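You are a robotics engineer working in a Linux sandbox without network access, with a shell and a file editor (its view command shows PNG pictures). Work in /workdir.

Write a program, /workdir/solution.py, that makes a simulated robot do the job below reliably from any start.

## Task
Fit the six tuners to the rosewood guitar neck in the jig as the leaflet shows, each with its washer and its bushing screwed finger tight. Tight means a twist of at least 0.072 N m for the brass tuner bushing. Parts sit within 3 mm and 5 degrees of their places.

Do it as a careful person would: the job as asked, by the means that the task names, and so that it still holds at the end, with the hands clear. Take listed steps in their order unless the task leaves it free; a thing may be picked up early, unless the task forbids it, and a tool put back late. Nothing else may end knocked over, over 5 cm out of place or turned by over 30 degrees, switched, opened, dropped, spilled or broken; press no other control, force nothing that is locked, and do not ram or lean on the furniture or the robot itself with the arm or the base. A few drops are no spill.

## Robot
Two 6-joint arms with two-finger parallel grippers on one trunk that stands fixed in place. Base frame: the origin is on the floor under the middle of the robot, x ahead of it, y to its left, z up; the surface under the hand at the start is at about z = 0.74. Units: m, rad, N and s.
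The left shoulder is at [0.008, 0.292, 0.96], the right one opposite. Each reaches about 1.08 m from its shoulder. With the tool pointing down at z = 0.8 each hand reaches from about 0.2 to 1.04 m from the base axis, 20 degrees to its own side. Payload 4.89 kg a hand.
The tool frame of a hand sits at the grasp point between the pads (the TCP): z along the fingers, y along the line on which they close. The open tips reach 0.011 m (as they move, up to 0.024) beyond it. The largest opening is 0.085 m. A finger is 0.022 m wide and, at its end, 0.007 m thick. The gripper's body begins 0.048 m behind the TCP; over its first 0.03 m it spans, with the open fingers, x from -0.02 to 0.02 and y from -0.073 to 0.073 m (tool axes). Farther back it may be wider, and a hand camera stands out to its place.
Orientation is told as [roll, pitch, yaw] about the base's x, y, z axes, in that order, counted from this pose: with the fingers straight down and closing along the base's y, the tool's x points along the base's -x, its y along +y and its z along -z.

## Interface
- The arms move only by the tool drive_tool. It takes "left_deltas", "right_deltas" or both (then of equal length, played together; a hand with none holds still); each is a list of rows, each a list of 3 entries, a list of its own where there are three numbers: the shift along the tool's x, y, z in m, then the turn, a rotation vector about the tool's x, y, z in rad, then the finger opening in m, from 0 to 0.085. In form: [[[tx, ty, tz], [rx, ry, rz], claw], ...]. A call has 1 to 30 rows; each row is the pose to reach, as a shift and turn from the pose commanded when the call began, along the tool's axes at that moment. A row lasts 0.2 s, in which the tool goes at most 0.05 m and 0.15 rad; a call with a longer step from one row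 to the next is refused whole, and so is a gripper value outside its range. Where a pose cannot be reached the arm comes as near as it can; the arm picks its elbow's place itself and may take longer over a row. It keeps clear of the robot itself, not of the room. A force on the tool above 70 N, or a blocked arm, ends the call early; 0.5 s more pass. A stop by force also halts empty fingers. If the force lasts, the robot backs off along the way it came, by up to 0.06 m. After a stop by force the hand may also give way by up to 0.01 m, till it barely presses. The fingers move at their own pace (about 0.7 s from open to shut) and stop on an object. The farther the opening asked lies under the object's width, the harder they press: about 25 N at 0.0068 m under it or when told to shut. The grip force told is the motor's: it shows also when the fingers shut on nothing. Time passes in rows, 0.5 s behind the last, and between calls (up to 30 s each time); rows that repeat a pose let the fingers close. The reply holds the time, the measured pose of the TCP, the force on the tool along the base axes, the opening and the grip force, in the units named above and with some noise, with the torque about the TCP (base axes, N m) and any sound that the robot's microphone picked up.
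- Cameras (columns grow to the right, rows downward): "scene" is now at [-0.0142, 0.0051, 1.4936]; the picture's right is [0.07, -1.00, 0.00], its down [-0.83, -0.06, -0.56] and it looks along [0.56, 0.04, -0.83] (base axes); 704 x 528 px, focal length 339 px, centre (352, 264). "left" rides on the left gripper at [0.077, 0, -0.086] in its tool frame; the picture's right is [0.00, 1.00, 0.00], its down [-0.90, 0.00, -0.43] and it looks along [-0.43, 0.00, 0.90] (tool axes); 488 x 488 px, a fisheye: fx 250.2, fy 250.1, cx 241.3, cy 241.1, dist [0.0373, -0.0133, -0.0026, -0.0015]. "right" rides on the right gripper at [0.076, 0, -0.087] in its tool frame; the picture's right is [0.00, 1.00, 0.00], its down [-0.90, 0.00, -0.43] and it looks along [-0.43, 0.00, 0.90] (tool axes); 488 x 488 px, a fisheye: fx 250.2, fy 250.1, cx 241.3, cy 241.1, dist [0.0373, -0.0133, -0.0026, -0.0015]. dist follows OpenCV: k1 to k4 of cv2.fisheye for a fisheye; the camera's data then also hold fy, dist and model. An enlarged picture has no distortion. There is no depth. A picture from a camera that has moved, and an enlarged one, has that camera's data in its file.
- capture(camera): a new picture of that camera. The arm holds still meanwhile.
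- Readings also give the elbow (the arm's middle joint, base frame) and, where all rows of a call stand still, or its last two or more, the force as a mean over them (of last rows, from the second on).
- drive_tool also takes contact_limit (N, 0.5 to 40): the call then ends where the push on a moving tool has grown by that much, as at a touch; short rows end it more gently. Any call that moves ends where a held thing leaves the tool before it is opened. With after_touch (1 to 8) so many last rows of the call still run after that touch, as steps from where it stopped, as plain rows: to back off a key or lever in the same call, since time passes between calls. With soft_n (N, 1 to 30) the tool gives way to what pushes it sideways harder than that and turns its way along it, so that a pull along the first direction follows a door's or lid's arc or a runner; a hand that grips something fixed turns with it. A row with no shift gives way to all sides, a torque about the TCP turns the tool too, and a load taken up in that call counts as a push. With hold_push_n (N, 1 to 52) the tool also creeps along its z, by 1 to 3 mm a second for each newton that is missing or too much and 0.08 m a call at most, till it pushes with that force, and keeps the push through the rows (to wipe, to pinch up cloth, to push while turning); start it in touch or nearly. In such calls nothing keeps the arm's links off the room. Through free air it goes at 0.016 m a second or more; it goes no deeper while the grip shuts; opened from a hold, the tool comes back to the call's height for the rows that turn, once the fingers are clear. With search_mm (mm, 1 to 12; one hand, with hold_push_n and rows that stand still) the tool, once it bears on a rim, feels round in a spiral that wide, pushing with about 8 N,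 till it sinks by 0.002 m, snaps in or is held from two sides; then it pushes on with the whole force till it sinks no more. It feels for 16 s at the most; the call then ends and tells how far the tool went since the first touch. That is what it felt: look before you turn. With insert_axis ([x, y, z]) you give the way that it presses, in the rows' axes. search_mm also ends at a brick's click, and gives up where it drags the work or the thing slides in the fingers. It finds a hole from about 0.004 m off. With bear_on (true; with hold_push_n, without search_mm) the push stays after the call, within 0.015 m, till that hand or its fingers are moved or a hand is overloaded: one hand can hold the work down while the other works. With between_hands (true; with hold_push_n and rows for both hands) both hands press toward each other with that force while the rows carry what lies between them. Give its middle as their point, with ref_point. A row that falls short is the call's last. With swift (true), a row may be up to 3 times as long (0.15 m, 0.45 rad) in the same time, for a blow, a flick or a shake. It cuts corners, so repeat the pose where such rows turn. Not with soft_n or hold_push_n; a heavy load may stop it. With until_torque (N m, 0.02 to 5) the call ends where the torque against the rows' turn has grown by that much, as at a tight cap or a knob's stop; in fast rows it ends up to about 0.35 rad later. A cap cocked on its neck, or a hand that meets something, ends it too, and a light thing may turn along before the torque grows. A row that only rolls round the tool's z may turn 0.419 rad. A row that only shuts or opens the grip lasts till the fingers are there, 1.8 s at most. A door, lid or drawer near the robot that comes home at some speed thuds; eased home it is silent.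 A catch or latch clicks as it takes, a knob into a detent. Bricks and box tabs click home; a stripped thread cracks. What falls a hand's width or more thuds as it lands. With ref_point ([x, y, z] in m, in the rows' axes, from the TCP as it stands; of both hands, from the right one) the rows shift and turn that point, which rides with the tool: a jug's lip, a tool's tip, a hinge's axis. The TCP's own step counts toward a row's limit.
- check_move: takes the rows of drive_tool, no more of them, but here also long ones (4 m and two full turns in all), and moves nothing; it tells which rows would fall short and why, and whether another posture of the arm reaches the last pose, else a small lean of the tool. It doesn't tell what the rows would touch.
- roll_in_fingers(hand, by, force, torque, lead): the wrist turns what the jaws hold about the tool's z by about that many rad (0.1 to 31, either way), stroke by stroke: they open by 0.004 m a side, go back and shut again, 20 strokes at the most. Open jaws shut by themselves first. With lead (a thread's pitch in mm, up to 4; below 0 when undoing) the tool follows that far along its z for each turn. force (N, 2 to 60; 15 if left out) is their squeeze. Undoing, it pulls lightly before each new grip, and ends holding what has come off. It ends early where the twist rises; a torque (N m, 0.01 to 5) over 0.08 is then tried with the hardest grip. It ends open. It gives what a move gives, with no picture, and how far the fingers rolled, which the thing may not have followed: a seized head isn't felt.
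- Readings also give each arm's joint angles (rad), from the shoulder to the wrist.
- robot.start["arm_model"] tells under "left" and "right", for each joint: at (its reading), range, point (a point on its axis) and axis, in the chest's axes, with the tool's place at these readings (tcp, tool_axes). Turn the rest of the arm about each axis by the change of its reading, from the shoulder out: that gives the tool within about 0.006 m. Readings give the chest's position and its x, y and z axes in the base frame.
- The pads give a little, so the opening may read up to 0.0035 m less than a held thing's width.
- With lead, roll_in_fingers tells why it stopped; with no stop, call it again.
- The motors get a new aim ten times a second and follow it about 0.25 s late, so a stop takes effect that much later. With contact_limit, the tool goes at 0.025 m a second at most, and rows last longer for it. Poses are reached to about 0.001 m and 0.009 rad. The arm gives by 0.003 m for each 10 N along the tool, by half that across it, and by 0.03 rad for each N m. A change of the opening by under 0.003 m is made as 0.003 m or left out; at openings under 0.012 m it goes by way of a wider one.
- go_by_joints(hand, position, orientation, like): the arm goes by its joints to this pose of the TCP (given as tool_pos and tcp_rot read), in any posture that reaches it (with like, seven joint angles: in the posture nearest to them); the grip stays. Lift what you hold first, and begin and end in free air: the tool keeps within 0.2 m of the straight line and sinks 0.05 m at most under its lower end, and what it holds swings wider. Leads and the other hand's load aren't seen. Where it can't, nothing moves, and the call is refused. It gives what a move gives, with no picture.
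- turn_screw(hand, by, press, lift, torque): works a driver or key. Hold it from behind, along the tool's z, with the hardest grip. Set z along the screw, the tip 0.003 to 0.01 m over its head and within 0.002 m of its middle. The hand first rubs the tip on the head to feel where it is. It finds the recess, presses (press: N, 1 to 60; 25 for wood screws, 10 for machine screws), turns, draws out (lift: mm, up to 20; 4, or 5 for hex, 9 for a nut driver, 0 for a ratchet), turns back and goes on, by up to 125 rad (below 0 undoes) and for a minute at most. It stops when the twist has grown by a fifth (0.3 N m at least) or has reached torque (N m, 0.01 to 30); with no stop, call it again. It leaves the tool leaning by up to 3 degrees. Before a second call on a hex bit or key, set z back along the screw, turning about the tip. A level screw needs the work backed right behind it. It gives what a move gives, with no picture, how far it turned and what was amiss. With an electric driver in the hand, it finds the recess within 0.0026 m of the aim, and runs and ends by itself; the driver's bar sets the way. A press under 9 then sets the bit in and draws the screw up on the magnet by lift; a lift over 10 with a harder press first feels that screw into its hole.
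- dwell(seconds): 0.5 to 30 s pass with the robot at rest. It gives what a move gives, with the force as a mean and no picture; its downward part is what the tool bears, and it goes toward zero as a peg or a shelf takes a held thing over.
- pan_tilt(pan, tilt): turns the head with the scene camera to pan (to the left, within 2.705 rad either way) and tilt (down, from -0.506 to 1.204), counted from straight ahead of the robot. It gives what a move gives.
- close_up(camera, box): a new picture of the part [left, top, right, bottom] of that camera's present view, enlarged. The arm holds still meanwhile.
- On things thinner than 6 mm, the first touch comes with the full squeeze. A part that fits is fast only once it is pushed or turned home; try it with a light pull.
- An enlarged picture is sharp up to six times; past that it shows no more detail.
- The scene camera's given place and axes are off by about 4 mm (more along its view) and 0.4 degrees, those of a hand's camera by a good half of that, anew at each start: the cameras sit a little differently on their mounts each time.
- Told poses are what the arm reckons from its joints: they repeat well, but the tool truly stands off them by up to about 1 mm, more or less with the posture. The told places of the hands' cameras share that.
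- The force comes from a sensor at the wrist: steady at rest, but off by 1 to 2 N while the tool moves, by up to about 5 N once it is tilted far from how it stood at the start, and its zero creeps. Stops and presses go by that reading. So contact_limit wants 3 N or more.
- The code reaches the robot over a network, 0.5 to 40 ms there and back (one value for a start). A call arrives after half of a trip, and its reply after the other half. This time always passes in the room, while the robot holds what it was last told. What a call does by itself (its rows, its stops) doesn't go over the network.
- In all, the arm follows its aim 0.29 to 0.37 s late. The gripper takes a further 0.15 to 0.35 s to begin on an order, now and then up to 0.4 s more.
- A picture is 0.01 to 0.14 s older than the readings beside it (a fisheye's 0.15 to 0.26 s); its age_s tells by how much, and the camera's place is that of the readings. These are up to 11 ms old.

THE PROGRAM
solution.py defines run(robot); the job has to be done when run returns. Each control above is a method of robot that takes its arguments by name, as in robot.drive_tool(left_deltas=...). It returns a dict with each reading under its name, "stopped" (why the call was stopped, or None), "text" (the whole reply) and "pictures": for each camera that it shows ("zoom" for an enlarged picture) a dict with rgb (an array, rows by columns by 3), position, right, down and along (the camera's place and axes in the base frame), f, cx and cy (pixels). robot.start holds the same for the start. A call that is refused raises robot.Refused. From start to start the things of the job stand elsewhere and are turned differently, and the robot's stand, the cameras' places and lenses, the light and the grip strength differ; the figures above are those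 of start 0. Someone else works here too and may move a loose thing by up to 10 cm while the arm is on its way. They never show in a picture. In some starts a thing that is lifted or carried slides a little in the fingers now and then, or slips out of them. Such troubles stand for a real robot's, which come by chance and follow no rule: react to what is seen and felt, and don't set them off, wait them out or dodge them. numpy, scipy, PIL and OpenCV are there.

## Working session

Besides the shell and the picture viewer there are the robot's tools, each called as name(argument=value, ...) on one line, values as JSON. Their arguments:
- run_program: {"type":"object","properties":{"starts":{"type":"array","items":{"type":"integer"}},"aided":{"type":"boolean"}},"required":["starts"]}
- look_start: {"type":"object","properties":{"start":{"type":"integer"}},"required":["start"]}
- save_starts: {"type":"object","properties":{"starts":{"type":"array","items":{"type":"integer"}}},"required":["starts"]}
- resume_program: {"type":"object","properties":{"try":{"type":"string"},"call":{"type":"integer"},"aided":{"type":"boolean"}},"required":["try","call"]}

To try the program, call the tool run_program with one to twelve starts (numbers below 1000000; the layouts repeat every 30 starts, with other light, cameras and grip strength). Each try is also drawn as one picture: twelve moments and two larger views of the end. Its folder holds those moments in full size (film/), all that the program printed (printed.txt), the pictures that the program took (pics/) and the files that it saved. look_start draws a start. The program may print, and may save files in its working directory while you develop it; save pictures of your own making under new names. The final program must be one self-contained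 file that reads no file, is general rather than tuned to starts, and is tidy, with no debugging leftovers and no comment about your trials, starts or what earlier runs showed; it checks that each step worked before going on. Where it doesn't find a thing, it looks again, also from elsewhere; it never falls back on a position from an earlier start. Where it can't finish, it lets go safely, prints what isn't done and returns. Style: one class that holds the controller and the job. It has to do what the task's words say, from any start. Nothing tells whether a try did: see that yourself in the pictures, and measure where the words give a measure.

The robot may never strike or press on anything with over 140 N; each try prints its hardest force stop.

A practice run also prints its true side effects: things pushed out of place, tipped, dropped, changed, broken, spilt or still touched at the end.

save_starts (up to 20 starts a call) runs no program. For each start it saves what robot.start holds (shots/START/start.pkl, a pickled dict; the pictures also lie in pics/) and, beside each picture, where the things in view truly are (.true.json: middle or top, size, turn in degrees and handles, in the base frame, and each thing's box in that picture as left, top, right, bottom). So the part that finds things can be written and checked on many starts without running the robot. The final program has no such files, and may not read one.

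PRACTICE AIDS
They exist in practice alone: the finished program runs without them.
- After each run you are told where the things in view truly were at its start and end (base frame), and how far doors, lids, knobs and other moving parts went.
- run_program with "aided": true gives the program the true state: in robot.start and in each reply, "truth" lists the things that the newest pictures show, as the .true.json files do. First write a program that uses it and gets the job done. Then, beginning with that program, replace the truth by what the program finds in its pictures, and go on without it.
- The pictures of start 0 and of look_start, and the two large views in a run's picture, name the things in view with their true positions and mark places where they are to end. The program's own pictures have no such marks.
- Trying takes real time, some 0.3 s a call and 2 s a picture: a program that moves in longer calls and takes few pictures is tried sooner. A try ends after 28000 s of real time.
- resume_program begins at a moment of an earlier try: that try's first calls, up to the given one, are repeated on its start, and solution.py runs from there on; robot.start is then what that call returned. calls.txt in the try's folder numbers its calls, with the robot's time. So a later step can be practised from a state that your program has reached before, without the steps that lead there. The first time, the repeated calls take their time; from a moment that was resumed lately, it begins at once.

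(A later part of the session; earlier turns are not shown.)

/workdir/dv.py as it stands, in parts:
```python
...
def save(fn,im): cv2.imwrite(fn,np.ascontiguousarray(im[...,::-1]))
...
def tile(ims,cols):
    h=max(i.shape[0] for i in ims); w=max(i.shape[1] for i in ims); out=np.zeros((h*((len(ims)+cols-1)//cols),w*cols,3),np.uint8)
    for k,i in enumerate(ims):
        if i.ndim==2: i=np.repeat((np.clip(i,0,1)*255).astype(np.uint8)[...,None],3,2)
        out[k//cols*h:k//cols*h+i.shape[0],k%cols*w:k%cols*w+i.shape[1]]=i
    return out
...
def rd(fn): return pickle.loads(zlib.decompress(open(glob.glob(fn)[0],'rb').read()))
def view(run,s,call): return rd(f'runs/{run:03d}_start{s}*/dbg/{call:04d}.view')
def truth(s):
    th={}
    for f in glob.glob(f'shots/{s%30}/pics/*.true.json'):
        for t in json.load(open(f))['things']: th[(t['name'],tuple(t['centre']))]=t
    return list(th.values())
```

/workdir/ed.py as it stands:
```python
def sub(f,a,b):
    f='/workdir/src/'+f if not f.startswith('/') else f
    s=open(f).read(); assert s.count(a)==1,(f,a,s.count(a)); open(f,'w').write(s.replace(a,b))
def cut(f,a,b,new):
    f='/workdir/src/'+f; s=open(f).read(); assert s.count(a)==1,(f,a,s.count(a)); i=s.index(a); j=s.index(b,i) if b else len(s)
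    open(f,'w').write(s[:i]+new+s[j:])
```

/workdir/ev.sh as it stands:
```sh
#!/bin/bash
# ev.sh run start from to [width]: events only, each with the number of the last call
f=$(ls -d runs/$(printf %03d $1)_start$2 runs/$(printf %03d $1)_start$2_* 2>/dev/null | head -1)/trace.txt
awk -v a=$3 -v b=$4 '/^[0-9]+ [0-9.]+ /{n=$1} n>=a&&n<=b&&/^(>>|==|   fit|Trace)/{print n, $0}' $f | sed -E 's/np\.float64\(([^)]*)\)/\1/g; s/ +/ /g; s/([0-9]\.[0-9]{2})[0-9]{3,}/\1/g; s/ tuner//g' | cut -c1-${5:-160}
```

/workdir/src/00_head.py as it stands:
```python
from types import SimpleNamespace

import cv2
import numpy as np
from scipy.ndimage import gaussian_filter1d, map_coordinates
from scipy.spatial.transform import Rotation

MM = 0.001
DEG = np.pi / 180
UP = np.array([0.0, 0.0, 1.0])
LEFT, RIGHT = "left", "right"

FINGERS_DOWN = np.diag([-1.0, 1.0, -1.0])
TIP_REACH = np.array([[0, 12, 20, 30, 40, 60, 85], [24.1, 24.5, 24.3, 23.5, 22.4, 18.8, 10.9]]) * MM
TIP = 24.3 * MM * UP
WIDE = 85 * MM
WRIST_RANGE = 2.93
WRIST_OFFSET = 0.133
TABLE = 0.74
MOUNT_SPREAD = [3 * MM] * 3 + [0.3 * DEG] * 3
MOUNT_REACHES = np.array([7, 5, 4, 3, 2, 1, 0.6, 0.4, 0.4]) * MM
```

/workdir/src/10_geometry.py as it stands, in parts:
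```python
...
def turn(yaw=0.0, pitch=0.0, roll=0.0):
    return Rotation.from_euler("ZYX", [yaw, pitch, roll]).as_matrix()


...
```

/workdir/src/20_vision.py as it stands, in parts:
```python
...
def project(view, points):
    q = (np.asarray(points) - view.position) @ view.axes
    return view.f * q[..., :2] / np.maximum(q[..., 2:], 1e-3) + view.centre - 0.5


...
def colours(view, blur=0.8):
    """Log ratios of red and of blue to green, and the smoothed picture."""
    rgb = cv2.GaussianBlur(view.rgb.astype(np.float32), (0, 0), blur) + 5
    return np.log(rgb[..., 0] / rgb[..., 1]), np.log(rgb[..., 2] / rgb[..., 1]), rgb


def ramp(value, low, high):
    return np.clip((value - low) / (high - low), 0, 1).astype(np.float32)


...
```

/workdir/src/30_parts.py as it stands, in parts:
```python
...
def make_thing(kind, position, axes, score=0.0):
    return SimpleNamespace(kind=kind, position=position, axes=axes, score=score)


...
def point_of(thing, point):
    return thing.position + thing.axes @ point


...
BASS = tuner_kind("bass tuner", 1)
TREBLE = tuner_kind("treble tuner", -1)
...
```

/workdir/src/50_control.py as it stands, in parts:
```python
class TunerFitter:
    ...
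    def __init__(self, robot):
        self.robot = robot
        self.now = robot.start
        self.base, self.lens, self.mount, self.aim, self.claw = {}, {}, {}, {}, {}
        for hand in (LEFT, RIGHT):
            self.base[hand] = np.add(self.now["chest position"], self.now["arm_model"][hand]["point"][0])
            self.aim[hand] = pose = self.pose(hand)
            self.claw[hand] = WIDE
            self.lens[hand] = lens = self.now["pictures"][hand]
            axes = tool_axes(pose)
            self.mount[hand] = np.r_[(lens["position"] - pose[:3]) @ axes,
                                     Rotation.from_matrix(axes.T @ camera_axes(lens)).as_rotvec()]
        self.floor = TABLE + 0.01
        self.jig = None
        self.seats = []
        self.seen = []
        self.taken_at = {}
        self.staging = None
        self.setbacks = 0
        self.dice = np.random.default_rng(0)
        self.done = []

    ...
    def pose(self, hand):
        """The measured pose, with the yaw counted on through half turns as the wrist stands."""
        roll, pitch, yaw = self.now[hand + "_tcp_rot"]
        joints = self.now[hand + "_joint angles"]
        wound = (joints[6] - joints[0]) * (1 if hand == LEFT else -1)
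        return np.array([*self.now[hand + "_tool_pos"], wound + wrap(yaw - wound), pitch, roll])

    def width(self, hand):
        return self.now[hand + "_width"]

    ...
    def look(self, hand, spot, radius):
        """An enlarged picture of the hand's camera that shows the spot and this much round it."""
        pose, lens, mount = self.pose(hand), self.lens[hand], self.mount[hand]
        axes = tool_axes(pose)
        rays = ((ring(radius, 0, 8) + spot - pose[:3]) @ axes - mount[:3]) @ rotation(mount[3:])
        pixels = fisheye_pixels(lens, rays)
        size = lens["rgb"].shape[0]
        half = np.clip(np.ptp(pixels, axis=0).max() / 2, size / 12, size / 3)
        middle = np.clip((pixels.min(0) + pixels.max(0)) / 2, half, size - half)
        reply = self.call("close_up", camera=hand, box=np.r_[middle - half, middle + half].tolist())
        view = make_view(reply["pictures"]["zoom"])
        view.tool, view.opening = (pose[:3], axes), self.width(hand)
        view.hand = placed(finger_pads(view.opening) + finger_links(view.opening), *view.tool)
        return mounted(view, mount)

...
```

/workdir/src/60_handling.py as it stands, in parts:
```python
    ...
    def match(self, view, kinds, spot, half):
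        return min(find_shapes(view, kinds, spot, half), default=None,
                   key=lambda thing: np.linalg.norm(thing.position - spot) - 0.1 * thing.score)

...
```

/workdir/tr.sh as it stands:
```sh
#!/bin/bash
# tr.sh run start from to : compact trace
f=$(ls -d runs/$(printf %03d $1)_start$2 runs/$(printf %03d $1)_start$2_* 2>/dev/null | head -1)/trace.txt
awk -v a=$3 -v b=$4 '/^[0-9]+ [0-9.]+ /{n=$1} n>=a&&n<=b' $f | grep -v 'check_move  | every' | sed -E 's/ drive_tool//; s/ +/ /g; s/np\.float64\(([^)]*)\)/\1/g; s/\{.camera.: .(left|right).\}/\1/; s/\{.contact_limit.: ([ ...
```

```bash
cd /workdir && cat >> dv.py <<'EOF'
def true_tuners(s):
    out=[]
    for t in truth(s):
        if 'side tuner' in t['name']:
            bass='bass' in t['name']; A=turn(np.radians(t['yaw']+(90 if bass else 270)))
            out.append(make_thing(BASS if bass else TREBLE,np.r_[t['centre'][:2],.749]-A@[-.0107,-.0014 if bass else .0014,0],A))
    return out
def matcol(v):
    red,blue,rgb=colours(v,1.2); g=(red<-.1)&(blue<0.1)&(rgb[...,1]>40)
    return np.array([np.median(red[g]),np.median(blue[g])]) if g.mean()>.05 else None
EOF
cat > t.py <<'EOF'
from dv import *
for s in (1,2,3,4,8,9,10,11,13,17,20,21):
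    d=f'runs/028_start{s}/dbg'; T=true_tuners(s)
    fs=sorted(glob.glob(d+'/00[0-6]*.view')); vs=[rd(f) for f in fs]
    m=matcol(vs[0]); K=[];B=[];W=[]
    for v in vs[:1]+vs[9:11]:
        red,blue,rgb=colours(v)
        w=(red>m[0]+.3)&(blue<-.15)&(rgb[...,1]>120)&(red<.45)
        if w.mean()>.03: W+=list(np.c_[red[w]-m[0],blue[w]-m[1],rgb[...,1][w]][::50])
        for t in T:
            sd=1 if t.kind is BASS else -1
            for L,P in ((K,[(-25,-4*sd,10.7),(-25,-4*sd+4,10.7),(-25,-4*sd-4,10.7)]),(B,[(-6,-6*sd,10),(6,-6*sd,10),(-6,5*sd,10)])):
                for p in P:
                    u,w=project(v,point_of(t,np.array(p)*MM)).round().astype(int)
                    if 0<=u<488 and 0<=w<470: L.append([red[w,u]-m[0],blue[w,u]-m[1],rgb[w,u,1]])
    f=lambda L:' '.join(str(np.round(np.percentile(np.array(L)[:,k],[10,50,90]),2 if k<2 else 0)) for k in range(3))
    print(s,m.round(2),'key',f(K),'| body',f(B),'| wood',f(W) if W else '')
EOF
python3 t.py | sed 's/  */ /g'
```

```text
1 [-0.23 -0.16] key [0.23 0.23 0.25] [0.09 0.13 0.15] [248. 260. 260.] | body [0.22 0.23 0.23] [0.15 0.16 0.16] [186. 260. 260.] | wood [0.35 0.37 0.45] [-0.22 -0.1 -0.06] [146. 195. 223.]
2 [-0.21 -0.21] key [0.23 0.24 0.27] [0.07 0.16 0.19] [205. 252. 253.] | body [0.23 0.23 0.24] [0.16 0.19 0.19] [197. 253. 254.] | wood [0.34 0.37 0.44] [-0.14 -0.07 -0. ] [143. 169. 221.]
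3 [-0.23 -0.19] key [0.23 0.23 0.27] [0.08 0.19 0.19] [205. 259. 260.] | body [0.23 0.23 0.23] [0.18 0.19 0.19] [256. 259. 260.] | wood [0.34 0.42 0.46] [-0.2 -0.09 -0.02] [142. 180. 230.]
4 [-0.15 -0.22] key [0.15 0.16 0.23] [0.08 0.22 0.22] [242. 257. 260.] | body [0.15 0.15 0.18] [0.18 0.22 0.22] [231. 259. 260.] | wood [0.36 0.42 0.46] [-0.24 -0.16 -0.04] [142. 171. 205.]
8 [-0.19 -0.2 ] key [0.2 0.21 0.23] [0.1 0.14 0.19] [239. 247. 256.] | body [0.19 0.2 0.22] [0.14 0.19 0.2 ] [168. 256. 259.] | wood [0.33 0.36 0.45] [-0.19 -0.08 -0.05] [152. 181. 214.]
9 [-0.19 -0.2 ] key [0.19 0.22 0.26] [0.09 0.12 0.2 ] [225. 253. 260.] | body [0.19 0.2 0.21] [0.19 0.2 0.21] [248. 259. 260.] | wood [0.32 0.36 0.45] [-0.2 -0.07 -0.04] [135. 184. 227.]
10 [-0.21 -0.17] key [0.21 0.21 0.27] [0.08 0.17 0.17] [223. 260. 260.] | body [0.21 0.21 0.21] [0.15 0.17 0.17] [256. 260. 260.] | wood [0.34 0.37 0.45] [-0.2 -0.08 -0.05] [144. 208. 228.]
11 [-0.19 -0.2 ] key [0.19 0.22 0.26] [0.08 0.14 0.18] [218. 250. 259.] | body [0.05 0.22 0.22] [0.01 0.19 0.2 ] [108. 249. 259.] | wood [0.33 0.36 0.45] [-0.2 -0.08 -0.04] [150. 199. 224.]
13 [-0.22 -0.18] key [0.25 0.26 0.27] [0.07 0.1 0.11] [225. 245. 251.] | body [0.22 0.22 0.24] [0.16 0.16 0.17] [228. 259. 260.] | wood [0.37 0.38 0.44] [-0.18 -0.1 -0.07] [138. 170. 188.]
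17 [-0.17 -0.23] key [0.17 0.17 0.18] [0.11 0.23 0.23] [257. 260. 260.] | body [0.17 0.17 0.21] [0.16 0.23 0.23] [218. 259. 260.] | wood [0.34 0.38 0.45] [-0.2 -0.07 0.01] [157. 187. 216.]
20 [-0.18 -0.22] key [0.18 0.18 0.19] [0.19 0.22 0.22] [259. 260. 260.] | body [0.18 0.18 0.19] [0.21 0.22 0.22] [253. 260. 260.] | wood [0.33 0.4 0.46] [-0.21 -0.11 -0.04] [154. 195. 222.]
21 [-0.25 -0.16] key [0.25 0.25 0.27] [0.06 0.14 0.17] [164. 224. 228.] | body [0.13 0.24 0.25] [0.05 0.16 0.17] [ 83. 225. 243.] | wood [0.32 0.36 0.46] [-0.17 -0.06 -0.02] [136. 184. 206.]
```

```bash
cd /workdir && python3 - <<'EOF'
from ed import *
sub('20_vision.py','''def ramp(value, low, high):''','''def white_balance(view):
    """Gains that give the mat its true colour, or None where too little of it shows."""
    red, blue, rgb = colours(view, 1.2)
    mat = (red < -0.1) & (blue < -0.03) & (rgb[..., 1] > 40)
    if mat.mean() < 0.15:
        return None
    gains = np.exp([MAT_COLOUR[0] - np.median(red[mat]), 0, MAT_COLOUR[1] - np.median(blue[mat])])
    return gains / gains.min()


def ramp(value, low, high):''')
sub('00_head.py','''TABLE = 0.74
''','''TABLE = 0.74
MAT_COLOUR = (-0.225, -0.185)
''')
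sub('50_control.py','''        view.tool, view.opening = (pose[:3], axes), self.width(hand)
''','''        gains = white_balance(view)
        self.gains[hand] = self.gains.get(hand, 1.0) if gains is None else gains
        view.rgb = np.minimum(view.rgb * self.gains[hand], 255).astype(np.uint8)
        view.tool, view.opening = (pose[:3], axes), self.width(hand)
''')
sub('50_control.py','''        self.floor = TABLE + 0.01
''','''        self.gains = {}
        self.floor = TABLE + 0.01
''')
EOF
cat >> dv.py <<'EOF'
_G={}
def wb(run,s,call):
    if (run,s) not in _G: _G[run,s]=white_balance(rd(sorted(glob.glob(f'runs/{run:03d}_start{s}/dbg/*.view'))[0]))
    v=rd(f'runs/{run:03d}_start{s}/dbg/{call:04d}.view'); v.rgb=np.minimum(v.rgb*_G[run,s],255).astype(np.uint8); return v
def calls(run,s): return [int(os.path.basename(f)[:4]) for f in sorted(glob.glob(f'runs/{run:03d}_start{s}/dbg/*.view'))]
def label(g,t,sc=1):
    if g.ndim==2: g=np.repeat((np.clip(g,0,1)*255).astype(np.uint8)[...,None],3,2)
    g=cv2.resize(np.ascontiguousarray(g),None,fx=sc,fy=sc,interpolation=cv2.INTER_AREA); cv2.putText(g,str(t),(4,14),0,.5,(255,255,0),1); return g
EOF
python3 - <<'EOF'
from dv import *
L=[(4,149),(4,152),(9,258),(10,287),(1,499),(1,512)]
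print(calls(28,4)[-30:],[c for c in calls(28,1) if c>420])
EOF
./ev.sh 28 1 425 540
```

```text
[181, 185, 189, 193, 198, 202, 205, 209, 213, 217, 221, 225, 230, 234, 237, 241, 245, 249, 253, 257, 261, 265, 270, 274, 277, 281, 285, 289, 293, 297] [424, 425, 432, 436, 441, 445, 449, 457, 458, 464, 467, 471, 479, 480, 490, 494, 499, 503, 507, 512, 518, 523, 527, 531, 534, 539]
425 fit 0425_73 [-0.36 0.44 0. -0. 0. -0. ] [0.95]
425 >> seat [-0.3643 0.4428 0. ] 0.94
428 >> sunk 12.10 [0. 0. 0.]
432 fit 0432_74 [-0.13 0.01 0. -0. -0. -0. ] [0.88 0.88]
432 >> washer [-0.1331 0.0127 0. ] 0.87
432 == checkpoint 432 ('fit_washer', (2,))
436 fit 0436_75 [ 0.28 -0.2 0. -0. 0. 4.87] [1. 1.]
441 fit 0441_76 [ -0.47 0. 1.4 -0. 0. -14.08] [1. 1. 0.28 0.28]
441 >> fits [('washer', 7.8, 0.28)]
441 >> TROUBLE the washer has moved
442 == checkpoint 442 ('fit_washer', (2,))
445 fit 0445_77 [ 0.11 0.27 0. -0. 0. -5.11] [1. 1.]
449 fit 0449_78 [-0.07 -0. -0.29 0. 0. 39.37] [1. 1. 1. 1.]
449 >> fits [('washer', 8.6, 1.0)]
449 fit 0449_79 [-0.08 -0.33 0. -0. -0. -4.67] [1. 1.]
457 fit 0457_80 [ 0.01 -0.04 0.08 -4.43 -9.52 30.63] [0.99 0.98]
457 >> held [-0.6628 -0.01 21.5007] [-0.65 -0.0474 21.5839] 0.98
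458 fit 0458_81 [-0.27 0.26 0. -0. 0. -0. ] [0.98]
458 >> seat [-0.2686 0.2625 0. ] 0.975
460 >> sunk 11.88 [0. 0. 0.]
464 fit 0464_82 [-1.42 -0.32 0. -0. -0. -0. ] [0.89 0.81]
464 >> washer [-1.4249 -0.3189 0. ] 0.85
464 == checkpoint 464 ('fit_washer', (3,))
467 fit 0467_83 [ -0.18 0.19 0. -0. 0. -19.09] [1. 1.]
471 fit 0471_84 [ 0.08 0.02 0.3 -0. -0. -28.55] [1. 1. 1. 1.]
471 >> fits [('washer', 8.3, 1.0)]
471 fit 0471_85 [ 0.1 -0.16 0. -0. -0. 1.41] [1. 1.]
479 fit 0479_86 [-0.05 0.01 -0.06 -4.91 -5.06 2.61] [1. 1.]
479 >> held [-0.019 -0.004 22.4004] [-0.0727 0.0092 22.3435] 1.0
480 fit 0480_87 [-0.24 0.16 0. -0. 0. 0. ] [0.9]
480 >> seat [-0.237 0.1586 0. ] 0.89
486 >> sunk 12.13 [0. 0. 0.]
490 fit 0490_88 [-0.66 0.39 0. -0. -0. -0. ] [0.85 0.88]
490 >> washer [-0.6622 0.3938 0. ] 0.86
490 == checkpoint 490 ('fit_washer', (4,))
494 fit 0494_89 [ 0.22 -0.08 0. -0. 0. -18.21] [1. 1.]
499 fit 0499_90 [ -0.34 -0.01 1.62 -0. 0. -17.91] [1. 1. 0.24 0.25]
499 >> fits [('washer', 9.3, 0.25)]
499 >> TROUBLE the washer has moved
500 == checkpoint 500 ('fit_washer', (4,))
503 >> seen [('bass', [0.491, 0.361, 0.75], 0.61), ('washer', [0.295, -0.225, 0.758], 0.79), ('washer', [0.295, -0.269, 0.758], 0.79)]
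507 fit 0507_91 [ 0.05 -0.17 0. -0. 0. -8.87] [1. 1.]
512 fit 0512_92 [ -0.42 0.07 2.5 -0. 0. -13.54] [1. 1. 0.18 0.19]
512 >> fits [('washer', 8.9, 0.19)]
512 >> TROUBLE the washer has moved
513 == checkpoint 513 ('fit_washer', (4,))
518 fit 0518_93 [ 0.05 -0.09 0. -0. 0. -11.25] [1. 1.]
523 fit 0523_94 [-0.32 0.02 1.85 -0. 0. 1.46] [1. 1. 0.18 0.17]
523 >> fits [('washer', 9.5, 0.17)]
523 >> TROUBLE the washer has moved
524 == checkpoint 524 ('fit_washer', (4,))
527 >> seen [('bass', [0.491, 0.361, 0.75], 0.61)]
531 >> seen [('bass', [0.491, 0.361, 0.75], 0.61), ('washer', [0.294, -0.27, 0.758], 0.71), ('washer', [0.293, -0.225, 0.758], 0.71)]
534 fit 0534_95 [ -0.14 -0.15 0. -0. 0. -25.73] [1. 1.]
539 fit 0539_96 [ -0.35 -0. 2.11 -0. 0. -29.05] [1. 1. 0.25 0.25]
539 >> fits [('washer', 8.8, 0.25)]
539 >> TROUBLE the washer has moved
```

```bash
cd /workdir && python3 - <<'EOF'
from dv import *
ims=[]
for s,c,t in ((4,149,greyness),(4,153,greyness),(9,258,greyness),(1,499,silveriness),(21,411,silveriness)):
    c=min(calls(28,s),key=lambda k:abs(k-c)); v=wb(28,s,c); ims.append((label(v.rgb,f'{s}/{c}',.6),label(t(v),'',.6)))
save('v/a.png',tile([i[0] for i in ims]+[i[1] for i in ims],5))
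EOF
```

```text
(no output)
```

View /workdir/v/a.png

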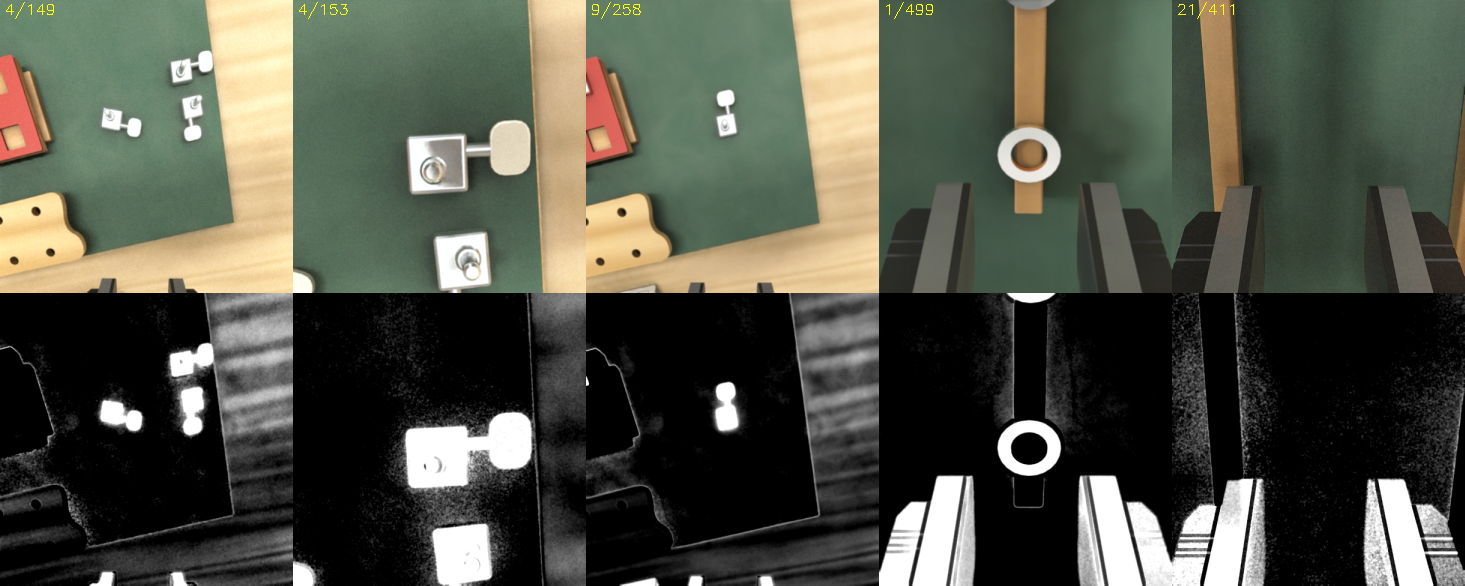

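```bash
cd /workdir && ./tr.sh 28 10 291 306 150 | grep -v '^T'; echo; ./tr.sh 28 11 46 61 230 | grep -v '^T'; echo; ./tr.sh 28 20 57 62 230 | grep -v '^T'; echo; ./tr.sh 28 1 212 217 230 | grep -v '^T'; echo;  ./tr.sh 28 21 347 350 230 | grep -v '^T'; echo;  ./tr.sh 28 17 813 817 230 | grep -v '^T'
```

```text
291 342.2 close_up left
 fit 0291_39 [ -0.07 0.2 0.57 -0. -0. -11.79] [0.7 0.95]
>> fits [('treble tuner', 0.6, 0.7)]
 fit 0291_40 [-0.39 0.04 0. -0. 0. 5.51] [0.98]
 fit 0291_41 [-0. 0. 0. -0. 0. 0.03] [0.98]
292 343.2 l [ 499.8 280.6 818.8 -2946. -2. -4. ] w25.9 g0.0 F[0.0, 0.7, 0.0] M[-0.08, -0.01, -0.01] 
293 346.0 CL3.0 l [ 500. 280.6 778.2 -2946. -4. -4. ] w25.9 g0.1 F[-0.1, 1.1, -0.2] M[-0.15, -0.03, -0.02] 
294 347.4 l [ 500. 280.6 778.2 -2946. -2. -4. ] w19.8 g32.5 F[-0.3, 1.4, -0.2] M[-0.18, -0.05, -0.02] 
295 348.6 l [ 500. 280.6 778.2 -2946. -2. -4. ] w19.8 g32.9 F[-0.2, 1.3, -0.2] M[-0.18, -0.04, -0.02] 
296 350.2 l [ 499.9 280.7 818.8 -2946. -2. -4. ] w19.8 g33.0 F[0.4, 1.5, -0.3] M[-0.2, 0.05, -0.02] 
297 351.2 l [ 499.9 280.7 858.6 -2946. -4. -4. ] w19.8 g32.9 F[0.6, 1.5, -1.0] M[-0.21, 0.07, -0.02] 
298 355.8 l [ 467.2 208.1 859.1 -210. -2. -2. ] w19.8 g33.0 F[0.3, 1.0, -0.9] M[-0.14, 0.03, -0.01] 
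299 357.1 l [462. 197.2 859.2 197. -2. -9. ] w19.8 g32.9 F[0.4, 1.6, -0.6] M[-0.22, 0.07, -0.03] 
300 358.7 l [462.4 197.6 818.8 197. -2. -9. ] w19.8 g32.2 F[0.0, 1.3, -1.1] M[-0.18, -0.01, -0.01] 
301 358.7 close_up left
 fit 0301_42 [ 0.01 -0.93 0.01 0.98 -2.96 -189.52] [0.73]
>> held [-0.6162 -0.9092 29.4113] 0.7285714285714285
302 360.1 l [462.8 198.4 808.6 9. 0. -2. ] w19.8 g33.1 F[0.3, 1.1, -0.1] M[-0.14, 0.04, -0.02] 
303 361.4 l [461.4 198.5 808.4 9. -9. -11. ] w19.8 g32.5 F[0.2, 1.2, -0.3] M[-0.15, 0.02, -0.02] 
304 362.6 l [462.6 197.4 808.5 9. 10. 9. ] w19.8 g32.4 F[-0.3, 1.3, -0.6] M[-0.17, -0.05, 0.0] 
305 363.8 l [461.5 198.5 809. 9. -16. -11. ] w19.8 g32.6 F[-0.2, 0.9, -0.6] M[-0.11, -0.04, -0.02] 
306 365.3 CL3.0 l [462. 198.1 804.9 9. -16. -11. ] w19.8 g32.7 F[0.4, 0.9, -0.1] M[-0.18, 0.04, -0.02] | TOUCH
>> depth [ 0.4334 -0.2079 -1.6859]

46 63.5 check_move | left hand would fall short: row 6, 7 (row 6: the arm would meet the robot's body; short by 0.029 m and 0.0 rad; another posture of the arm reaches the last pose)
49 64.5 l [ 314.9 237. 859.4 -625. 399. 0. ] w11.5 g0.0 F[0.7, 1.2, -0.9] M[-0.14, 0.12, 0.1] 
50 66.9 l [ 444.7 318.4 989.5 -260. 141. 0. ] w11.5 g0.0 F[0.6, 0.2, -0.2] M[-0.04, 0.07, 0.02] 
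51 66.9 close_up left
52 68.8 l [ 249.7 284.2 859.3 -623. 351. 2. ] w11.5 g0.0 F[0.8, 1.3, -0.1] M[-0.19, 0.11, 0.12] 
53 70.2 l [ 250.1 284.3 824.3 -625. 351. 2. ] w19.6 g0.1 F[0.8, 1.7, -0.4] M[-0.25, 0.11, 0.14] 
54 70.2 close_up left
 fit 0054_5 [-0.22 -0.01 1.03 0. 0. 19.89] [0.76 0.87]
>> fits [('bass tuner', 1.0, 0.76)]
 fit 0054_6 [ 0.33 0.16 0. -0. 0. -1.5 ] [0.86]
 fit 0054_7 [ 0. 0. -0. 0. 0. 0.16] [0.87]
55 71.2 l [ 250.2 284.4 824.3 -606. 351. 2. ] w19.6 g0.0 F[0.6, 1.5, -0.2] M[-0.22, 0.08, 0.11] 
56 73.3 CL3.0 l [ 249.8 284.1 794. -606. 351. 2. ] w19.6 g0.1 F[0.6, 1.4, -0.5] M[-0.19, 0.09, 0.12] 
57 74.9 l [ 249.9 284.1 794. -606. 351. 2. ] w5.6 g18.9 F[0.7, 1.1, -0.2] M[-0.17, 0.08, 0.1] 
58 76.1 l [ 249.9 284.1 794. -606. 351. 2. ] w5.6 g19.3 F[0.7, 1.6, -0.3] M[-0.22, 0.1, 0.13] 
59 77.6 l [ 250.7 284.5 823.9 -606. 351. 2. ] w0.0 g17.3 F[0.3, 0.8, -0.4] M[-0.09, 0.06, 0.07] | the held thing left the tool; the commanded pose is now the measured one
>> TROUBLE the left arm was stopped on its way
60 79.0 l [ 250.7 284.5 823.8 -606. 351. 2. ] w22.1 g0.0 F[0.3, 1.0, -0.5] M[-0.12, 0.05, 0.08] 
61 80.2 l [ 250.7 284.5 823.8 -606. 351. 2. ] w22.1 g0.1 F[0.3, 0.9, 0.0] M[-0.14, 0.04, 0.08] 

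57 76.3 l [ 281.7 394.4 793.9 -115. 350. -2. ] w5.6 g18.8 F[0.8, -1.0, -0.8] M[0.15, 0.16, -0.04] 
58 77.5 l [ 281.7 394.4 793.9 -115. 350. -2. ] w5.6 g18.7 F[0.6, -0.9, -1.0] M[0.13, 0.16, -0.04] 
59 79.0 l [ 281.6 394.3 824. -115. 350. -2. ] w5.6 g18.9 F[0.7, -1.2, -1.3] M[0.17, 0.15, -0.09] 
60 79.9 l [ 281.8 394.5 859.4 -115. 350. -2. ] w1.6 g1.4 F[1.1, -0.7, -1.4] M[0.13, 0.23, -0.05] 
61 80.7 l [ 301.6 383.2 859.2 -141. 354. 0. ] w0.0 g15.7 F[0.4, -1.2, -1.2] M[0.19, 0.13, -0.07] | the held thing left the tool; the commanded pose is now the measured one
>> TROUBLE the left arm was stopped on its way
62 82.0 l [ 301.4 383.5 859.1 -143. 353. -2. ] w22.1 g0.1 F[0.4, -0.9, -1.1] M[0.14, 0.13, -0.05] 

212 261.1 l [ 254.5 389. 794.3 -159. 351. 2. ] w5.8 g39.4 F[-1.4, -0.4, 2.1] M[0.01, -0.34, -0.07] 
213 262.4 l [ 254.5 389. 794.3 -159. 351. 2. ] w5.8 g39.8 F[-1.4, -0.3, 2.0] M[0.0, -0.34, -0.07] 
214 263.8 l [ 254. 388.7 824.2 -159. 351. 2. ] w5.8 g39.9 F[-1.8, -0.1, 0.9] M[-0.02, -0.32, -0.05] 
215 264.9 l [ 253.9 388.4 859.4 -159. 351. 2. ] w5.8 g39.5 F[-1.2, -0.5, 1.2] M[0.02, -0.31, -0.08] 
216 266.5 l [ 375.6 294.4 859.6 -363. 353. 0. ] w0.0 g33.9 F[-0.5, -0.7, 1.5] M[0.02, -0.16, -0.1] | the held thing left the tool; the commanded pose is now the measured one
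>> TROUBLE the left arm was stopped on its way
217 267.7 l [ 375.5 294.6 859.6 -363. 351. 0. ] w22.0 g0.0 F[-0.9, -0.1, 1.2] M[-0.05, -0.19, -0.07] 

347 447.9 l [ 693.8 -219.9 809.3 -1567. -2. -3. ] w14.5 g31.7 F[0.2, -0.5, -0.7] M[0.06, 0.05, -0.01] 
348 448.9 l [ 693.9 -219.7 857.9 -1567. -2. -3. ] w14.5 g31.6 F[-0.4, 0.2, -0.5] M[-0.02, -0.06, -0.01] 
349 450.6 l [ 763.4 9. 857.2 -1567. -5. -2. ] w0.0 g24.9 F[-1.0, 0.2, 0.4] M[-0.04, -0.13, 0.0] | the held thing left the tool; the commanded pose is now the measured one
>> TROUBLE the left arm was stopped on its way
350 451.8 l [ 763.7 9.2 857.2 -1567. -5. -2. ] w22.0 g0.1 F[-0.4, 0.0, 0.3] M[0.0, -0.05, -0.01] 

813 1230.0 l [ 377.7 -291.3 773.6 -2611. 2. -2. ] w13.6 g25.3 F[-0.9, -0.9, -0.4] M[0.15, -0.14, 0.02] 
814 1231.4 l [ 377.7 -291.3 804.1 -2613. 2. -2. ] w13.6 g25.2 F[-0.6, -1.0, -1.2] M[0.16, -0.12, 0.0] 
815 1232.5 l [ 377.4 -291. 858.5 -2611. 2. -2. ] w13.6 g26.0 F[-1.1, -0.5, -1.5] M[0.08, -0.15, 0.0] 
816 1235.2 l [ 415.9 -64.8 858.6 -1142. 0. 4. ] w0.0 g21.2 F[-0.9, 0.1, -1.1] M[0.02, -0.11, 0.0] | the held thing left the tool; the commanded pose is now the measured one
>> TROUBLE the left arm was stopped on its way
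817 1236.5 l [ 415.8 -64.9 858.7 -1142. 0. 4. ] w22.0 g0.1 F[-0.3, -0.6, -0.6] M[0.1, -0.05, 0.03] 
```

```bash
cd /workdir && cat > picks.py <<'EOF'
import re,glob,sys,collections
C=collections.Counter(); 
for d in sorted(g for r in sys.argv[1:] for g in glob.glob(f'runs/{int(r):03d}_start*')):
    step=None;hold=None;out=[];n=0
    for l in open(d+'/trace.txt'):
        if l.startswith('== '): step=re.findall(r"'(\w+)'",l); step=step[0] if step else ''
        m=re.match(r'(\d+) ([\d.]+) drive_tool.*? ([lr]) \[(.*?)\] w([\d.]+) g([\d.]+)',l)
        if not m: continue
        w,g=float(m[5]),float(m[6]); p=[float(x) for x in m[4].split()]
        if hold is None and g>8 and w>3 and step!='screw_down':
            t={'fit_tuner':'post' if w<10 else 'body','lower_neck':'neck','fit_washer':'washer','set_bushing':'bush45' if p[4]<-600 else 'bush'}.get(step,step)
            hold=(t,float(m[2]),g); C[t]+=1; n+=1
        elif hold and 'left the tool' in l: out.append(f'{m[1]}:{hold[0]}#{n} after {float(m[2])-hold[1]:.1f}s'); C[hold[0]+' slip']+=1; hold=None
        elif hold and g<1 and w>10: hold=None; G=g
        if hold: last=hold[2]
    print(d[5:],'picks',n,'grip',last if n else 0,out)
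print(sorted(C.items()))
EOF
python3 picks.py 10 11 27 28
```

```text
010_start0 picks 2 grip 25.5 []
010_start1 picks 13 grip 39.4 ['354:tuner#13 after 2.6s']
011_start0 picks 6 grip 24.7 []
027_start0 picks 26 grip 24.3 []
027_start1 picks 7 grip 41.5 []
028_start1 picks 14 grip 41.5 ['216:post#6 after 5.4s']
028_start10 picks 7 grip 32.5 []
028_start11 picks 4 grip 21.0 ['59:post#1 after 2.7s']
028_start13 picks 29 grip 41.8 []
028_start17 picks 27 grip 25.9 ['816:bush#25 after 6.5s']
028_start2 picks 26 grip 40.6 []
028_start20 picks 28 grip 20.5 ['61:post#1 after 4.4s']
028_start21 picks 13 grip 31.8 ['349:washer#11 after 5.3s']
028_start3 picks 26 grip 36.4 []
028_start4 picks 2 grip 31.0 []
028_start8 picks 28 grip 26.4 []
028_start9 picks 6 grip 35.0 []
[('body', 81), ('bush', 48), ('bush slip', 1), ('bush45', 41), ('neck', 9), ('post', 18), ('post slip', 3), ('tuner', 15), ('tuner slip', 1), ('washer', 52), ('washer slip', 1)]
```

```bash
cd /workdir && ./tr.sh 28 21 421 458 130 | grep -v -E '^T| fit ' | cut -c1-130; python3 - <<'EOF'
from dv import *
ims=[]
for s,cs in ((21,(419,423,438)),(11,(54,66,70)),(10,(291,)),(8,(513,519,770,803))):
    for c in cs:
        c=min(calls(28,s),key=lambda k:abs(k-c)); ims.append(label(wb(28,s,c).rgb,f'{s}/{c}',.5))
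save('v/a.png',tile(ims,6))
EOF
```

```text
421 527.9 l [ 718.5 42.3 810.2 -1571. -7. -2. ] w20.9 g0.0 F[0.3, -0.5, -0.2] M[0.07, 0.08, 0.01] 
422 527.9 close_up left
>> fits [('washer', -0.2, 1.0)]
423 528.9 l [ 718.5 42.4 802.4 -1616. -7. -2. ] w20.9 g0.0 F[0.4, -0.2, 0.4] M[0.02, 0.07, -0.01] 
424 531.4 CL3.0 l [ 718.4 41.6 772.7 -1616. -7. -2. ] w20.9 g0.1 F[-0.1, -0.2, 0.1] M[0.03, 0.0, 0.0] | TOUCH
425 532.2 l [ 718.8 41.8 774. -1616. -7. -2. ] w20.9 g0.1 F[0.1, -0.4, 0.2] M[0.05, 0.03, -0.01] 
426 533.5 l [ 718.8 41.8 774.2 -1616. -7. -2. ] w0.0 g22.3 F[-0.2, -0.7, 0.3] M[0.11, 0.0, 0.0] 
427 534.7 l [ 718.8 41.8 774.2 -1616. -7. -2. ] w0.0 g21.5 F[-0.2, -0.8, 0.6] M[0.11, -0.01, -0.01] 
>> TROUBLE the fingers do not hold the part
428 536.1 l [ 718.8 41.8 774.2 -1616. -7. -2. ] w22.0 g0.1 F[-0.1, -0.8, -0.1] M[0.11, 0.01, -0.01] 
429 537.3 l [ 718.8 41.8 774.2 -1616. -7. -2. ] w22.0 g0.0 F[0.0, -0.9, -0.1] M[0.13, 0.02, -0.01] 
430 538.9 l [ 718.7 42.5 858.5 -1616. -7. -2. ] w22.0 g0.1 F[-0.3, 0.1, -1.0] M[-0.01, -0.02, -0.02] 
== checkpoint 430 ('fit_washer', (5,))
432 542.1 l [ 722.5 110.3 994.5 -449. 138. -1. ] w22.0 g0.0 F[0.0, -0.7, -0.2] M[0.1, -0.01, -0.02] 
433 542.1 close_up left
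>> seen [('treble tuner', [0.897, 0.381, 0.749], 0.62), ('bass tuner', [0.852, 0.349, 0.749], 0.61), ('bass tuner', [0.826, 0.313,
435 544.4 l [ 764.5 20.3 868.5 -524. 70. -7. ] w22.0 g0.1 F[-0.3, -0.4, -0.2] M[0.05, -0.05, -0.01] 
436 544.4 close_up left
438 546.9 l [ 718.4 42.5 858.7 -1576. -5. -1. ] w22.0 g0.1 F[-0.3, -0.5, -0.6] M[0.06, -0.04, -0.03] 
439 548.5 l [ 718.5 42.1 809.6 -1576. -3. -3. ] w22.0 g0.0 F[-0.3, -0.6, -0.1] M[0.08, -0.03, 0.0] 
440 548.5 close_up left
>> fits [('washer', -0.3, 1.0)]
441 549.4 l [ 718.5 42.1 801.5 -1611. -5. -2. ] w22.0 g0.1 F[-0.6, -0.6, -0.2] M[0.09, -0.07, 0.01] 
442 551.8 CL3.0 l [ 718.9 42.1 773.6 -1611. -3. -2. ] w22.0 g0.1 F[-0.9, -0.1, 0.3] M[-0.01, -0.05, 0.0] | TOUCH
>> TROUBLE something is in the way of the washer
443 553.4 l [ 718.9 42. 859.2 -1611. -3. -2. ] w22.0 g0.1 F[-0.3, -0.4, -0.1] M[0.03, -0.03, -0.01] 
== checkpoint 443 ('fit_washer', (5,))
445 556.6 l [ 722.2 110.3 994.4 -450. 138. -5. ] w22.0 g0.0 F[-0.4, -0.7, -0.6] M[0.11, -0.05, -0.02] 
446 556.6 close_up left
>> seen [('treble tuner', [0.897, 0.381, 0.749], 0.62), ('bass tuner', [0.852, 0.349, 0.749], 0.61), ('bass tuner', [0.826, 0.313,
448 558.9 l [ 764.1 19.8 868.8 -525. 73. -5. ] w22.0 g0.1 F[-0.5, -0.1, -0.1] M[0.01, -0.05, -0.01] 
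449 558.9 close_up left
451 561.4 l [ 718.8 42.1 858.8 -1576. -7. -4. ] w22.0 g0.0 F[0.3, -0.7, -0.2] M[0.09, 0.06, 0.01] 
452 562.9 l [ 718.8 42.1 809.3 -1574. -7. -5. ] w22.0 g0.1 F[0.0, -0.2, 0.1] M[0.01, 0.01, 0.0] 
453 562.9 close_up left
>> fits [('washer', 0.3, 0.56)]
454 563.9 l [ 718.2 42.1 801.9 -1609. -7. -3. ] w22.0 g0.0 F[0.1, -0.3, -0.2] M[0.04, 0.03, 0.0] 
455 566.3 CL3.0 l [ 718.3 42. 772.9 -1609. -7. -3. ] w22.0 g0.1 F[-0.5, -0.5, 0.6] M[0.06, -0.06, 0.0] | TOUCH
456 567.1 l [ 718.3 42.1 773.7 -1609. -7. -5. ] w22.0 g0.0 F[-0.2, -0.2, -0.2] M[0.02, -0.02, 0.0] 
457 568.5 l [ 718.2 41.1 774.1 -1618. -7. -5. ] w0.0 g21.6 F[-0.6, 0.2, 0.3] M[-0.04, -0.03, -0.01] 
458 569.7 l [ 718.2 41.1 774.1 -1618. -7. -5. ] w0.0 g21.5 F[-0.4, 0.0, 0.2] M[-0.03, -0.02, -0.02] 
>> TROUBLE the fingers do not hold the part
```

View /workdir/v/a.png

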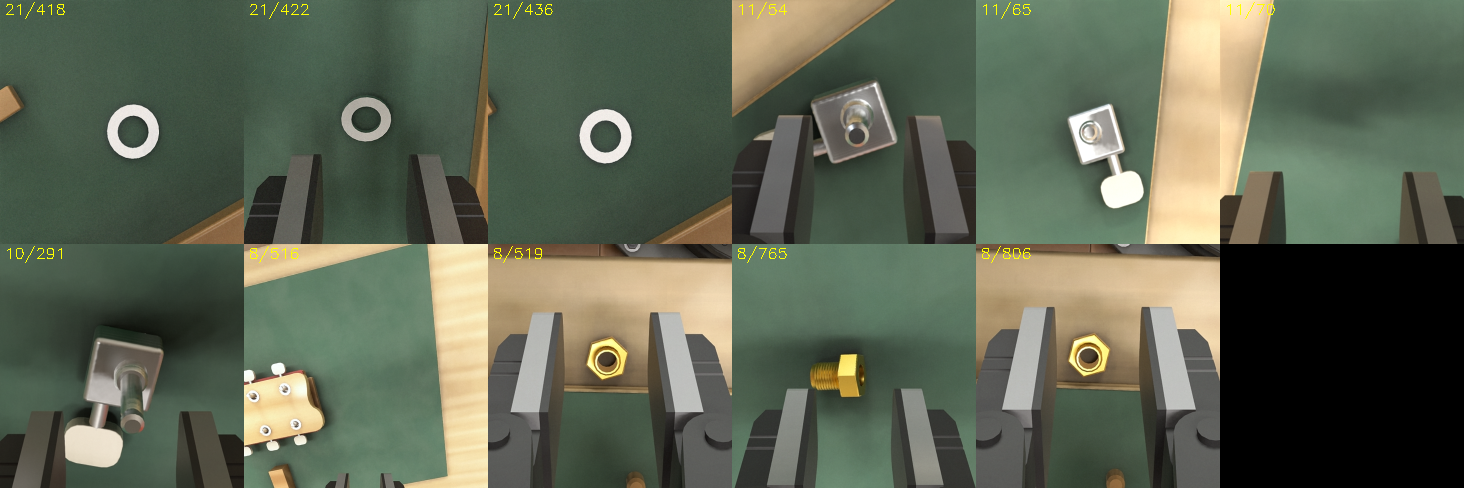

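```bash
cd /workdir && ./tr.sh 28 11 62 70 130 | grep -v -E '^T| fit ' | cut -c1-130; echo; ./tr.sh 28 8 508 560 150 | grep -v -E '^T| fit |close_up|check_move' | sed -E 's/ M\[.*\]//' | cut -c1-170;  ./ev.sh 28 8 740 924 | grep -v -E ' fit |checkp'; python3 -c "
from dv import *
print([t for t in truth(8) if 'bush' in t['name']])"
```

```text
62 81.2 l [ 250.1 284.6 859.6 -606. 349. 2. ] w22.1 g0.1 F[0.5, 1.7, -0.6] M[-0.23, 0.07, 0.12] 
== checkpoint 62 ('fit_tuner', (0,))
64 83.8 l [467. 447. 859.8 65. 145. 3. ] w22.1 g0.0 F[0.8, 0.6, -0.1] M[-0.09, 0.11, 0.05] 
65 83.8 close_up left
67 88.6 l [ 420.3 443.1 859.4 2723. 23. -2. ] w22.1 g0.2 F[1.2, 0.1, -0.5] M[0.0, 0.15, 0.02] 
68 90.2 l [ 407.7 441.9 859.6 3386.2 -3. -4. ] w22.1 g0.1 F[0.3, 0.8, -0.3] M[-0.1, 0.05, 0.02] 
69 91.8 l [ 408.1 442.1 819.3 3386.2 -3. -4. ] w26.0 g0.1 F[0.7, 0.4, 0.0] M[-0.07, 0.1, 0.01] 
70 91.8 close_up left
>> fits []
>> TROUBLE the bass tuner has moved

515 640.0 l [ 450.1 339.8 978.9 -202. 136. 0. ] w20.9 g0.0 F[-0.7, 0.5, -0.5] 
517 643.9 l [ 217.3 -229.4 859.1 24. 520. 4. ] w20.9 g0.0 F[-1.0, 0.2, -0.7] 
518 645.6 l [ 217.8 -229.5 806.3 24. 522. 0. ] w20.9 g0.1 F[-1.2, 0.4, -0.9] 
>> fits [('upright bushing', -15.9, 0.9), ('upended bushing', -7.0, 0.81)]
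520 646.6 l [ 217.7 -230.5 791.3 32. 522. 0. ] w20.9 g0.0 F[-1.3, 0.6, -0.6] 
521 648.9 CL3.0 l [ 217.5 -230.5 766.4 34. 522. 0. ] w20.9 g0.1 F[-1.0, 0.2, 0.3] | TOUCH
>> TROUBLE something is in the way of the upright bushing
522 650.6 l [ 217.6 -230.3 858.9 32. 521. -2. ] w20.9 g0.0 F[-1.1, 0.2, -1.5] 
== checkpoint 522 ('set_bushing', (0,))
524 654.4 l [ 266.8 -117.6 849.2 -1206. 140. 2. ] w20.9 g0.0 F[-0.8, -0.1, -0.5] 
>> grasps left [(0.8, 180, 0, 5), (1.4, 180, 0, 7), (1.6, 0, 0, -5), (2.2, 210, 0, 0)]
527 657.9 l [ 238.5 -59.6 858.5 -2751. 2. 1. ] w20.9 g0.1 F[0.5, -0.3, -0.4] 
528 659.6 l [ 238.4 -59.8 804.4 -2751. 2. 0. ] w20.9 g0.0 F[-0.2, 0.1, 0.1] 
>> fits [('bushing', 0.1, 0.93), ('tilted bushing', 2.1, 0.72)]
530 660.7 l [ 238.4 -59.8 804.5 -2729. 2. 2. ] w20.9 g0.2 F[-0.5, 0.1, -0.1] 
531 663.1 CL3.0 l [ 238.4 -59.8 777.6 -2729. 2. 2. ] w20.9 g0.1 F[-0.4, -0.3, -0.4] | TOUCH
>> TROUBLE something is in the way of the bushing
532 664.8 l [ 238.1 -59.6 859.4 -2729. 2. 2. ] w20.9 g0.0 F[-0.5, -0.3, -0.4] 
== checkpoint 532 ('set_bushing', (0,))
534 668.5 l [ 251.8 -123.3 849.9 -1236. 143. -2. ] w20.9 g0.1 F[-0.4, 0.3, -0.5] 
>> grasps left [(1.9, 0, 0, -5), (2.1, 0, 18, -7), (2.2, 180, 0, 5), (2.5, 0, 0, -7)]
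537 672.0 l [238.2 -59.8 859.6 415. 0. 0. ] w20.9 g0.1 F[-0.4, -0.2, -0.2] 
538 673.7 l [238.4 -60.1 804.6 415. 0. 2. ] w20.9 g0.0 F[-0.4, 0.0, 0.1] 
>> fits [('bushing', 0.2, 0.97), ('tilted bushing', -0.7, 0.74)]
540 674.8 l [238.4 -60.1 804.7 398. 0. 0. ] w20.9 g0.1 F[-0.5, 0.6, 0.2] 
541 677.2 CL3.0 l [238.3 -60.1 778.2 398. 0. 2. ] w20.9 g0.0 F[-0.2, 0.1, -0.3] | TOUCH
>> TROUBLE something is in the way of the bushing
542 678.9 l [237.8 -59.7 859.3 398. 0. 2. ] w20.9 g0.2 F[-0.2, 0.1, -0.1] 
== checkpoint 542 ('set_bushing', (0,))
544 682.4 l [ 305.5 80.4 979.7 -946. 134. 2. ] w20.9 g0.1 F[-0.4, -0.4, -0.6] 
>> seen [('bass tuner', [0.607, 0.238, 0.749], 0.58), ('bass tuner', [0.61, 0.273, 0.749], 0.57), ('treble tuner', [0.512, 0.367, 0.749], 0.53), ('bus
547 685.1 l [ 323. 90.6 850. -895. 140. 4. ] w20.9 g0.1 F[-0.4, 0.1, -0.4] 
>> grasps left [(3.2, 345, 0, -7), (3.3, 345, 0, -5), (3.4, 165, 0, 7), (3.6, 165, 0, 5)]
550 689.0 l [278.9 135.4 859.7 936. 2. -2. ] w20.9 g0.1 F[-0.2, 0.0, -0.4] 
551 690.7 l [278.2 134.9 804.8 936. 2. -2. ] w20.9 g0.0 F[-0.2, -0.1, -0.1] 
>> fits [('bushing', 0.1, 0.9), ('tilted bushing', -0.2, 0.67)]
553 691.8 l [278.2 134.9 804.8 927. 2. -2. ] w20.9 g0.1 F[-0.1, 0.4, -0.3] 
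554 694.1 CL3.0 l [278.7 134.6 774.6 927. 2. -2. ] w20.9 g0.1 F[-0.2, 0.1, 0.1] 
555 695.4 l [278.7 134.6 774.7 927. 2. -2. ] w14.9 g25.4 F[-0.4, 0.3, 0.3] 
556 696.7 l [278.7 134.6 774.7 927. 2. -2. ] w14.9 g25.8 F[-0.2, 0.4, 0.4] 
557 698.2 l [278.5 134.9 805. 927. 2. -2. ] w14.9 g26.0 F[-0.1, 0.3, -0.6] 
558 699.3 l [278.3 134.8 859.4 927. 2. -2. ] w14.9 g25.3 F[-0.1, -0.1, -0.8] 
559 701.2 l [ 384.9 345. 859.1 1307. 0. -3. ] w14.9 g26.1 F[-0.6, 0.3, -0.7] 
560 702.9 l [ 384.9 345.3 786.3 1309. -2. -3. ] w14.9 g25.0 F[0.1, -0.1, -0.3] 
741 >> grasps left [(0.2, 30, 0, -5), (0.2, 90, 0, -5), (0.2, 150, 0, -5), (0.2, 210, 0, -5)]
745 >> fits [('upright bushing', 0.3, 0.97), ('upended bushing', 6.2, 0.5)]
765 >> fits [('bushing', -0.9, 0.66), ('tilted bushing', -0.0, 0.7)]
775 >> TROUBLE the left arm was stopped on its way
785 >> seen [('bass', [0.607, 0.238, 0.749], 0.58), ('bass', [0.61, 0.273, 0.749], 0.57), ('treble', [0.512, 0.367, 0.749], 0.53), ('bushing', [0.218, -0.221, 0
792 >> grasps left [(0.9, 330, 0, -7), (1.4, 345, 0, -5), (2.1, 345, 0, -7), (2.3, 165, 0, 5)]
806 >> fits [('upright bushing', -16.4, 0.92), ('upended bushing', -7.6, 0.78)]
808 >> TROUBLE something is in the way of the upright bushing
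812 >> seen [('bass', [0.607, 0.238, 0.749], 0.58), ('bass', [0.61, 0.273, 0.749], 0.57), ('treble', [0.512, 0.367, 0.749], 0.53)]
816 >> seen [('bass', [0.607, 0.238, 0.749], 0.58), ('bass', [0.61, 0.273, 0.749], 0.57), ('treble', [0.512, 0.367, 0.749], 0.53), ('bushing', [0.243, -0.316, 0
822 >> grasps left [(0.2, 180, 0, 0), (0.4, 0, 0, 0), (0.5, 270, 0, 0), (0.7, 90, 0, 0)]
837 >> grasps right [(2.8, 105, 18, -7), (3.4, 180, 42, -7), (3.4, 180, 30, -7), (3.5, 90, 42, -7)]
845 >> fits [('bushing', 1.3, 0.94), ('tilted bushing', 2.2, 0.5)]
863 >> grasps left [(1.0, 180, 0, 0), (1.1, 90, 0, 0), (1.4, 0, 0, -5), (1.5, 105, 0, 0)]
867 >> fits [('bushing', -0.6, 0.8), ('tilted bushing', 0.4, 0.86)]
886 >> fits [('bushing', -0.6, 0.44), ('tilted bushing', -0.1, 0.97)]
896 >> TROUBLE the left arm was stopped on its way
910 >> grasps left [(2.0, 150, 0, 7), (2.9, 165, 0, 5), (3.1, 150, 0, 9), (3.3, 345, 0, -7)]
919 >> fits [('upright bushing', -15.6, 0.8), ('upended bushing', -8.6, 0.61)]
921 >> TROUBLE something is in the way of the upright bushing
[{'name': 'brass tuner bushing', 'centre': [0.281, 0.138, 0.755], 'size': [0.012, 0.014, 0.014], 'yaw': -110.0, 'tilt': 90, 'foot_top_z': [0.749, 0.761], 'box': [256, 19, 267, 27]}, {'name': 'brass tuner bushing', 'centre': [0.239, -0.058, 0.755], 'size': [0.012, 0.014, 0.014], 'yaw': -155.0, 'tilt': 90, 'foot_top_z': [0.749, 0.761], 'box': [139, 6, 152, 17]}, {'name': 'brass tuner bushing', 'centre': [0.249, -0.088, 0.756], 'size': [0.012, 0.014, 0.014], 'yaw': -90.0, 'tilt': 0, 'foot_top_z': [0.749, 0.763], 'box': [122, 13, 135, 24]}]
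```

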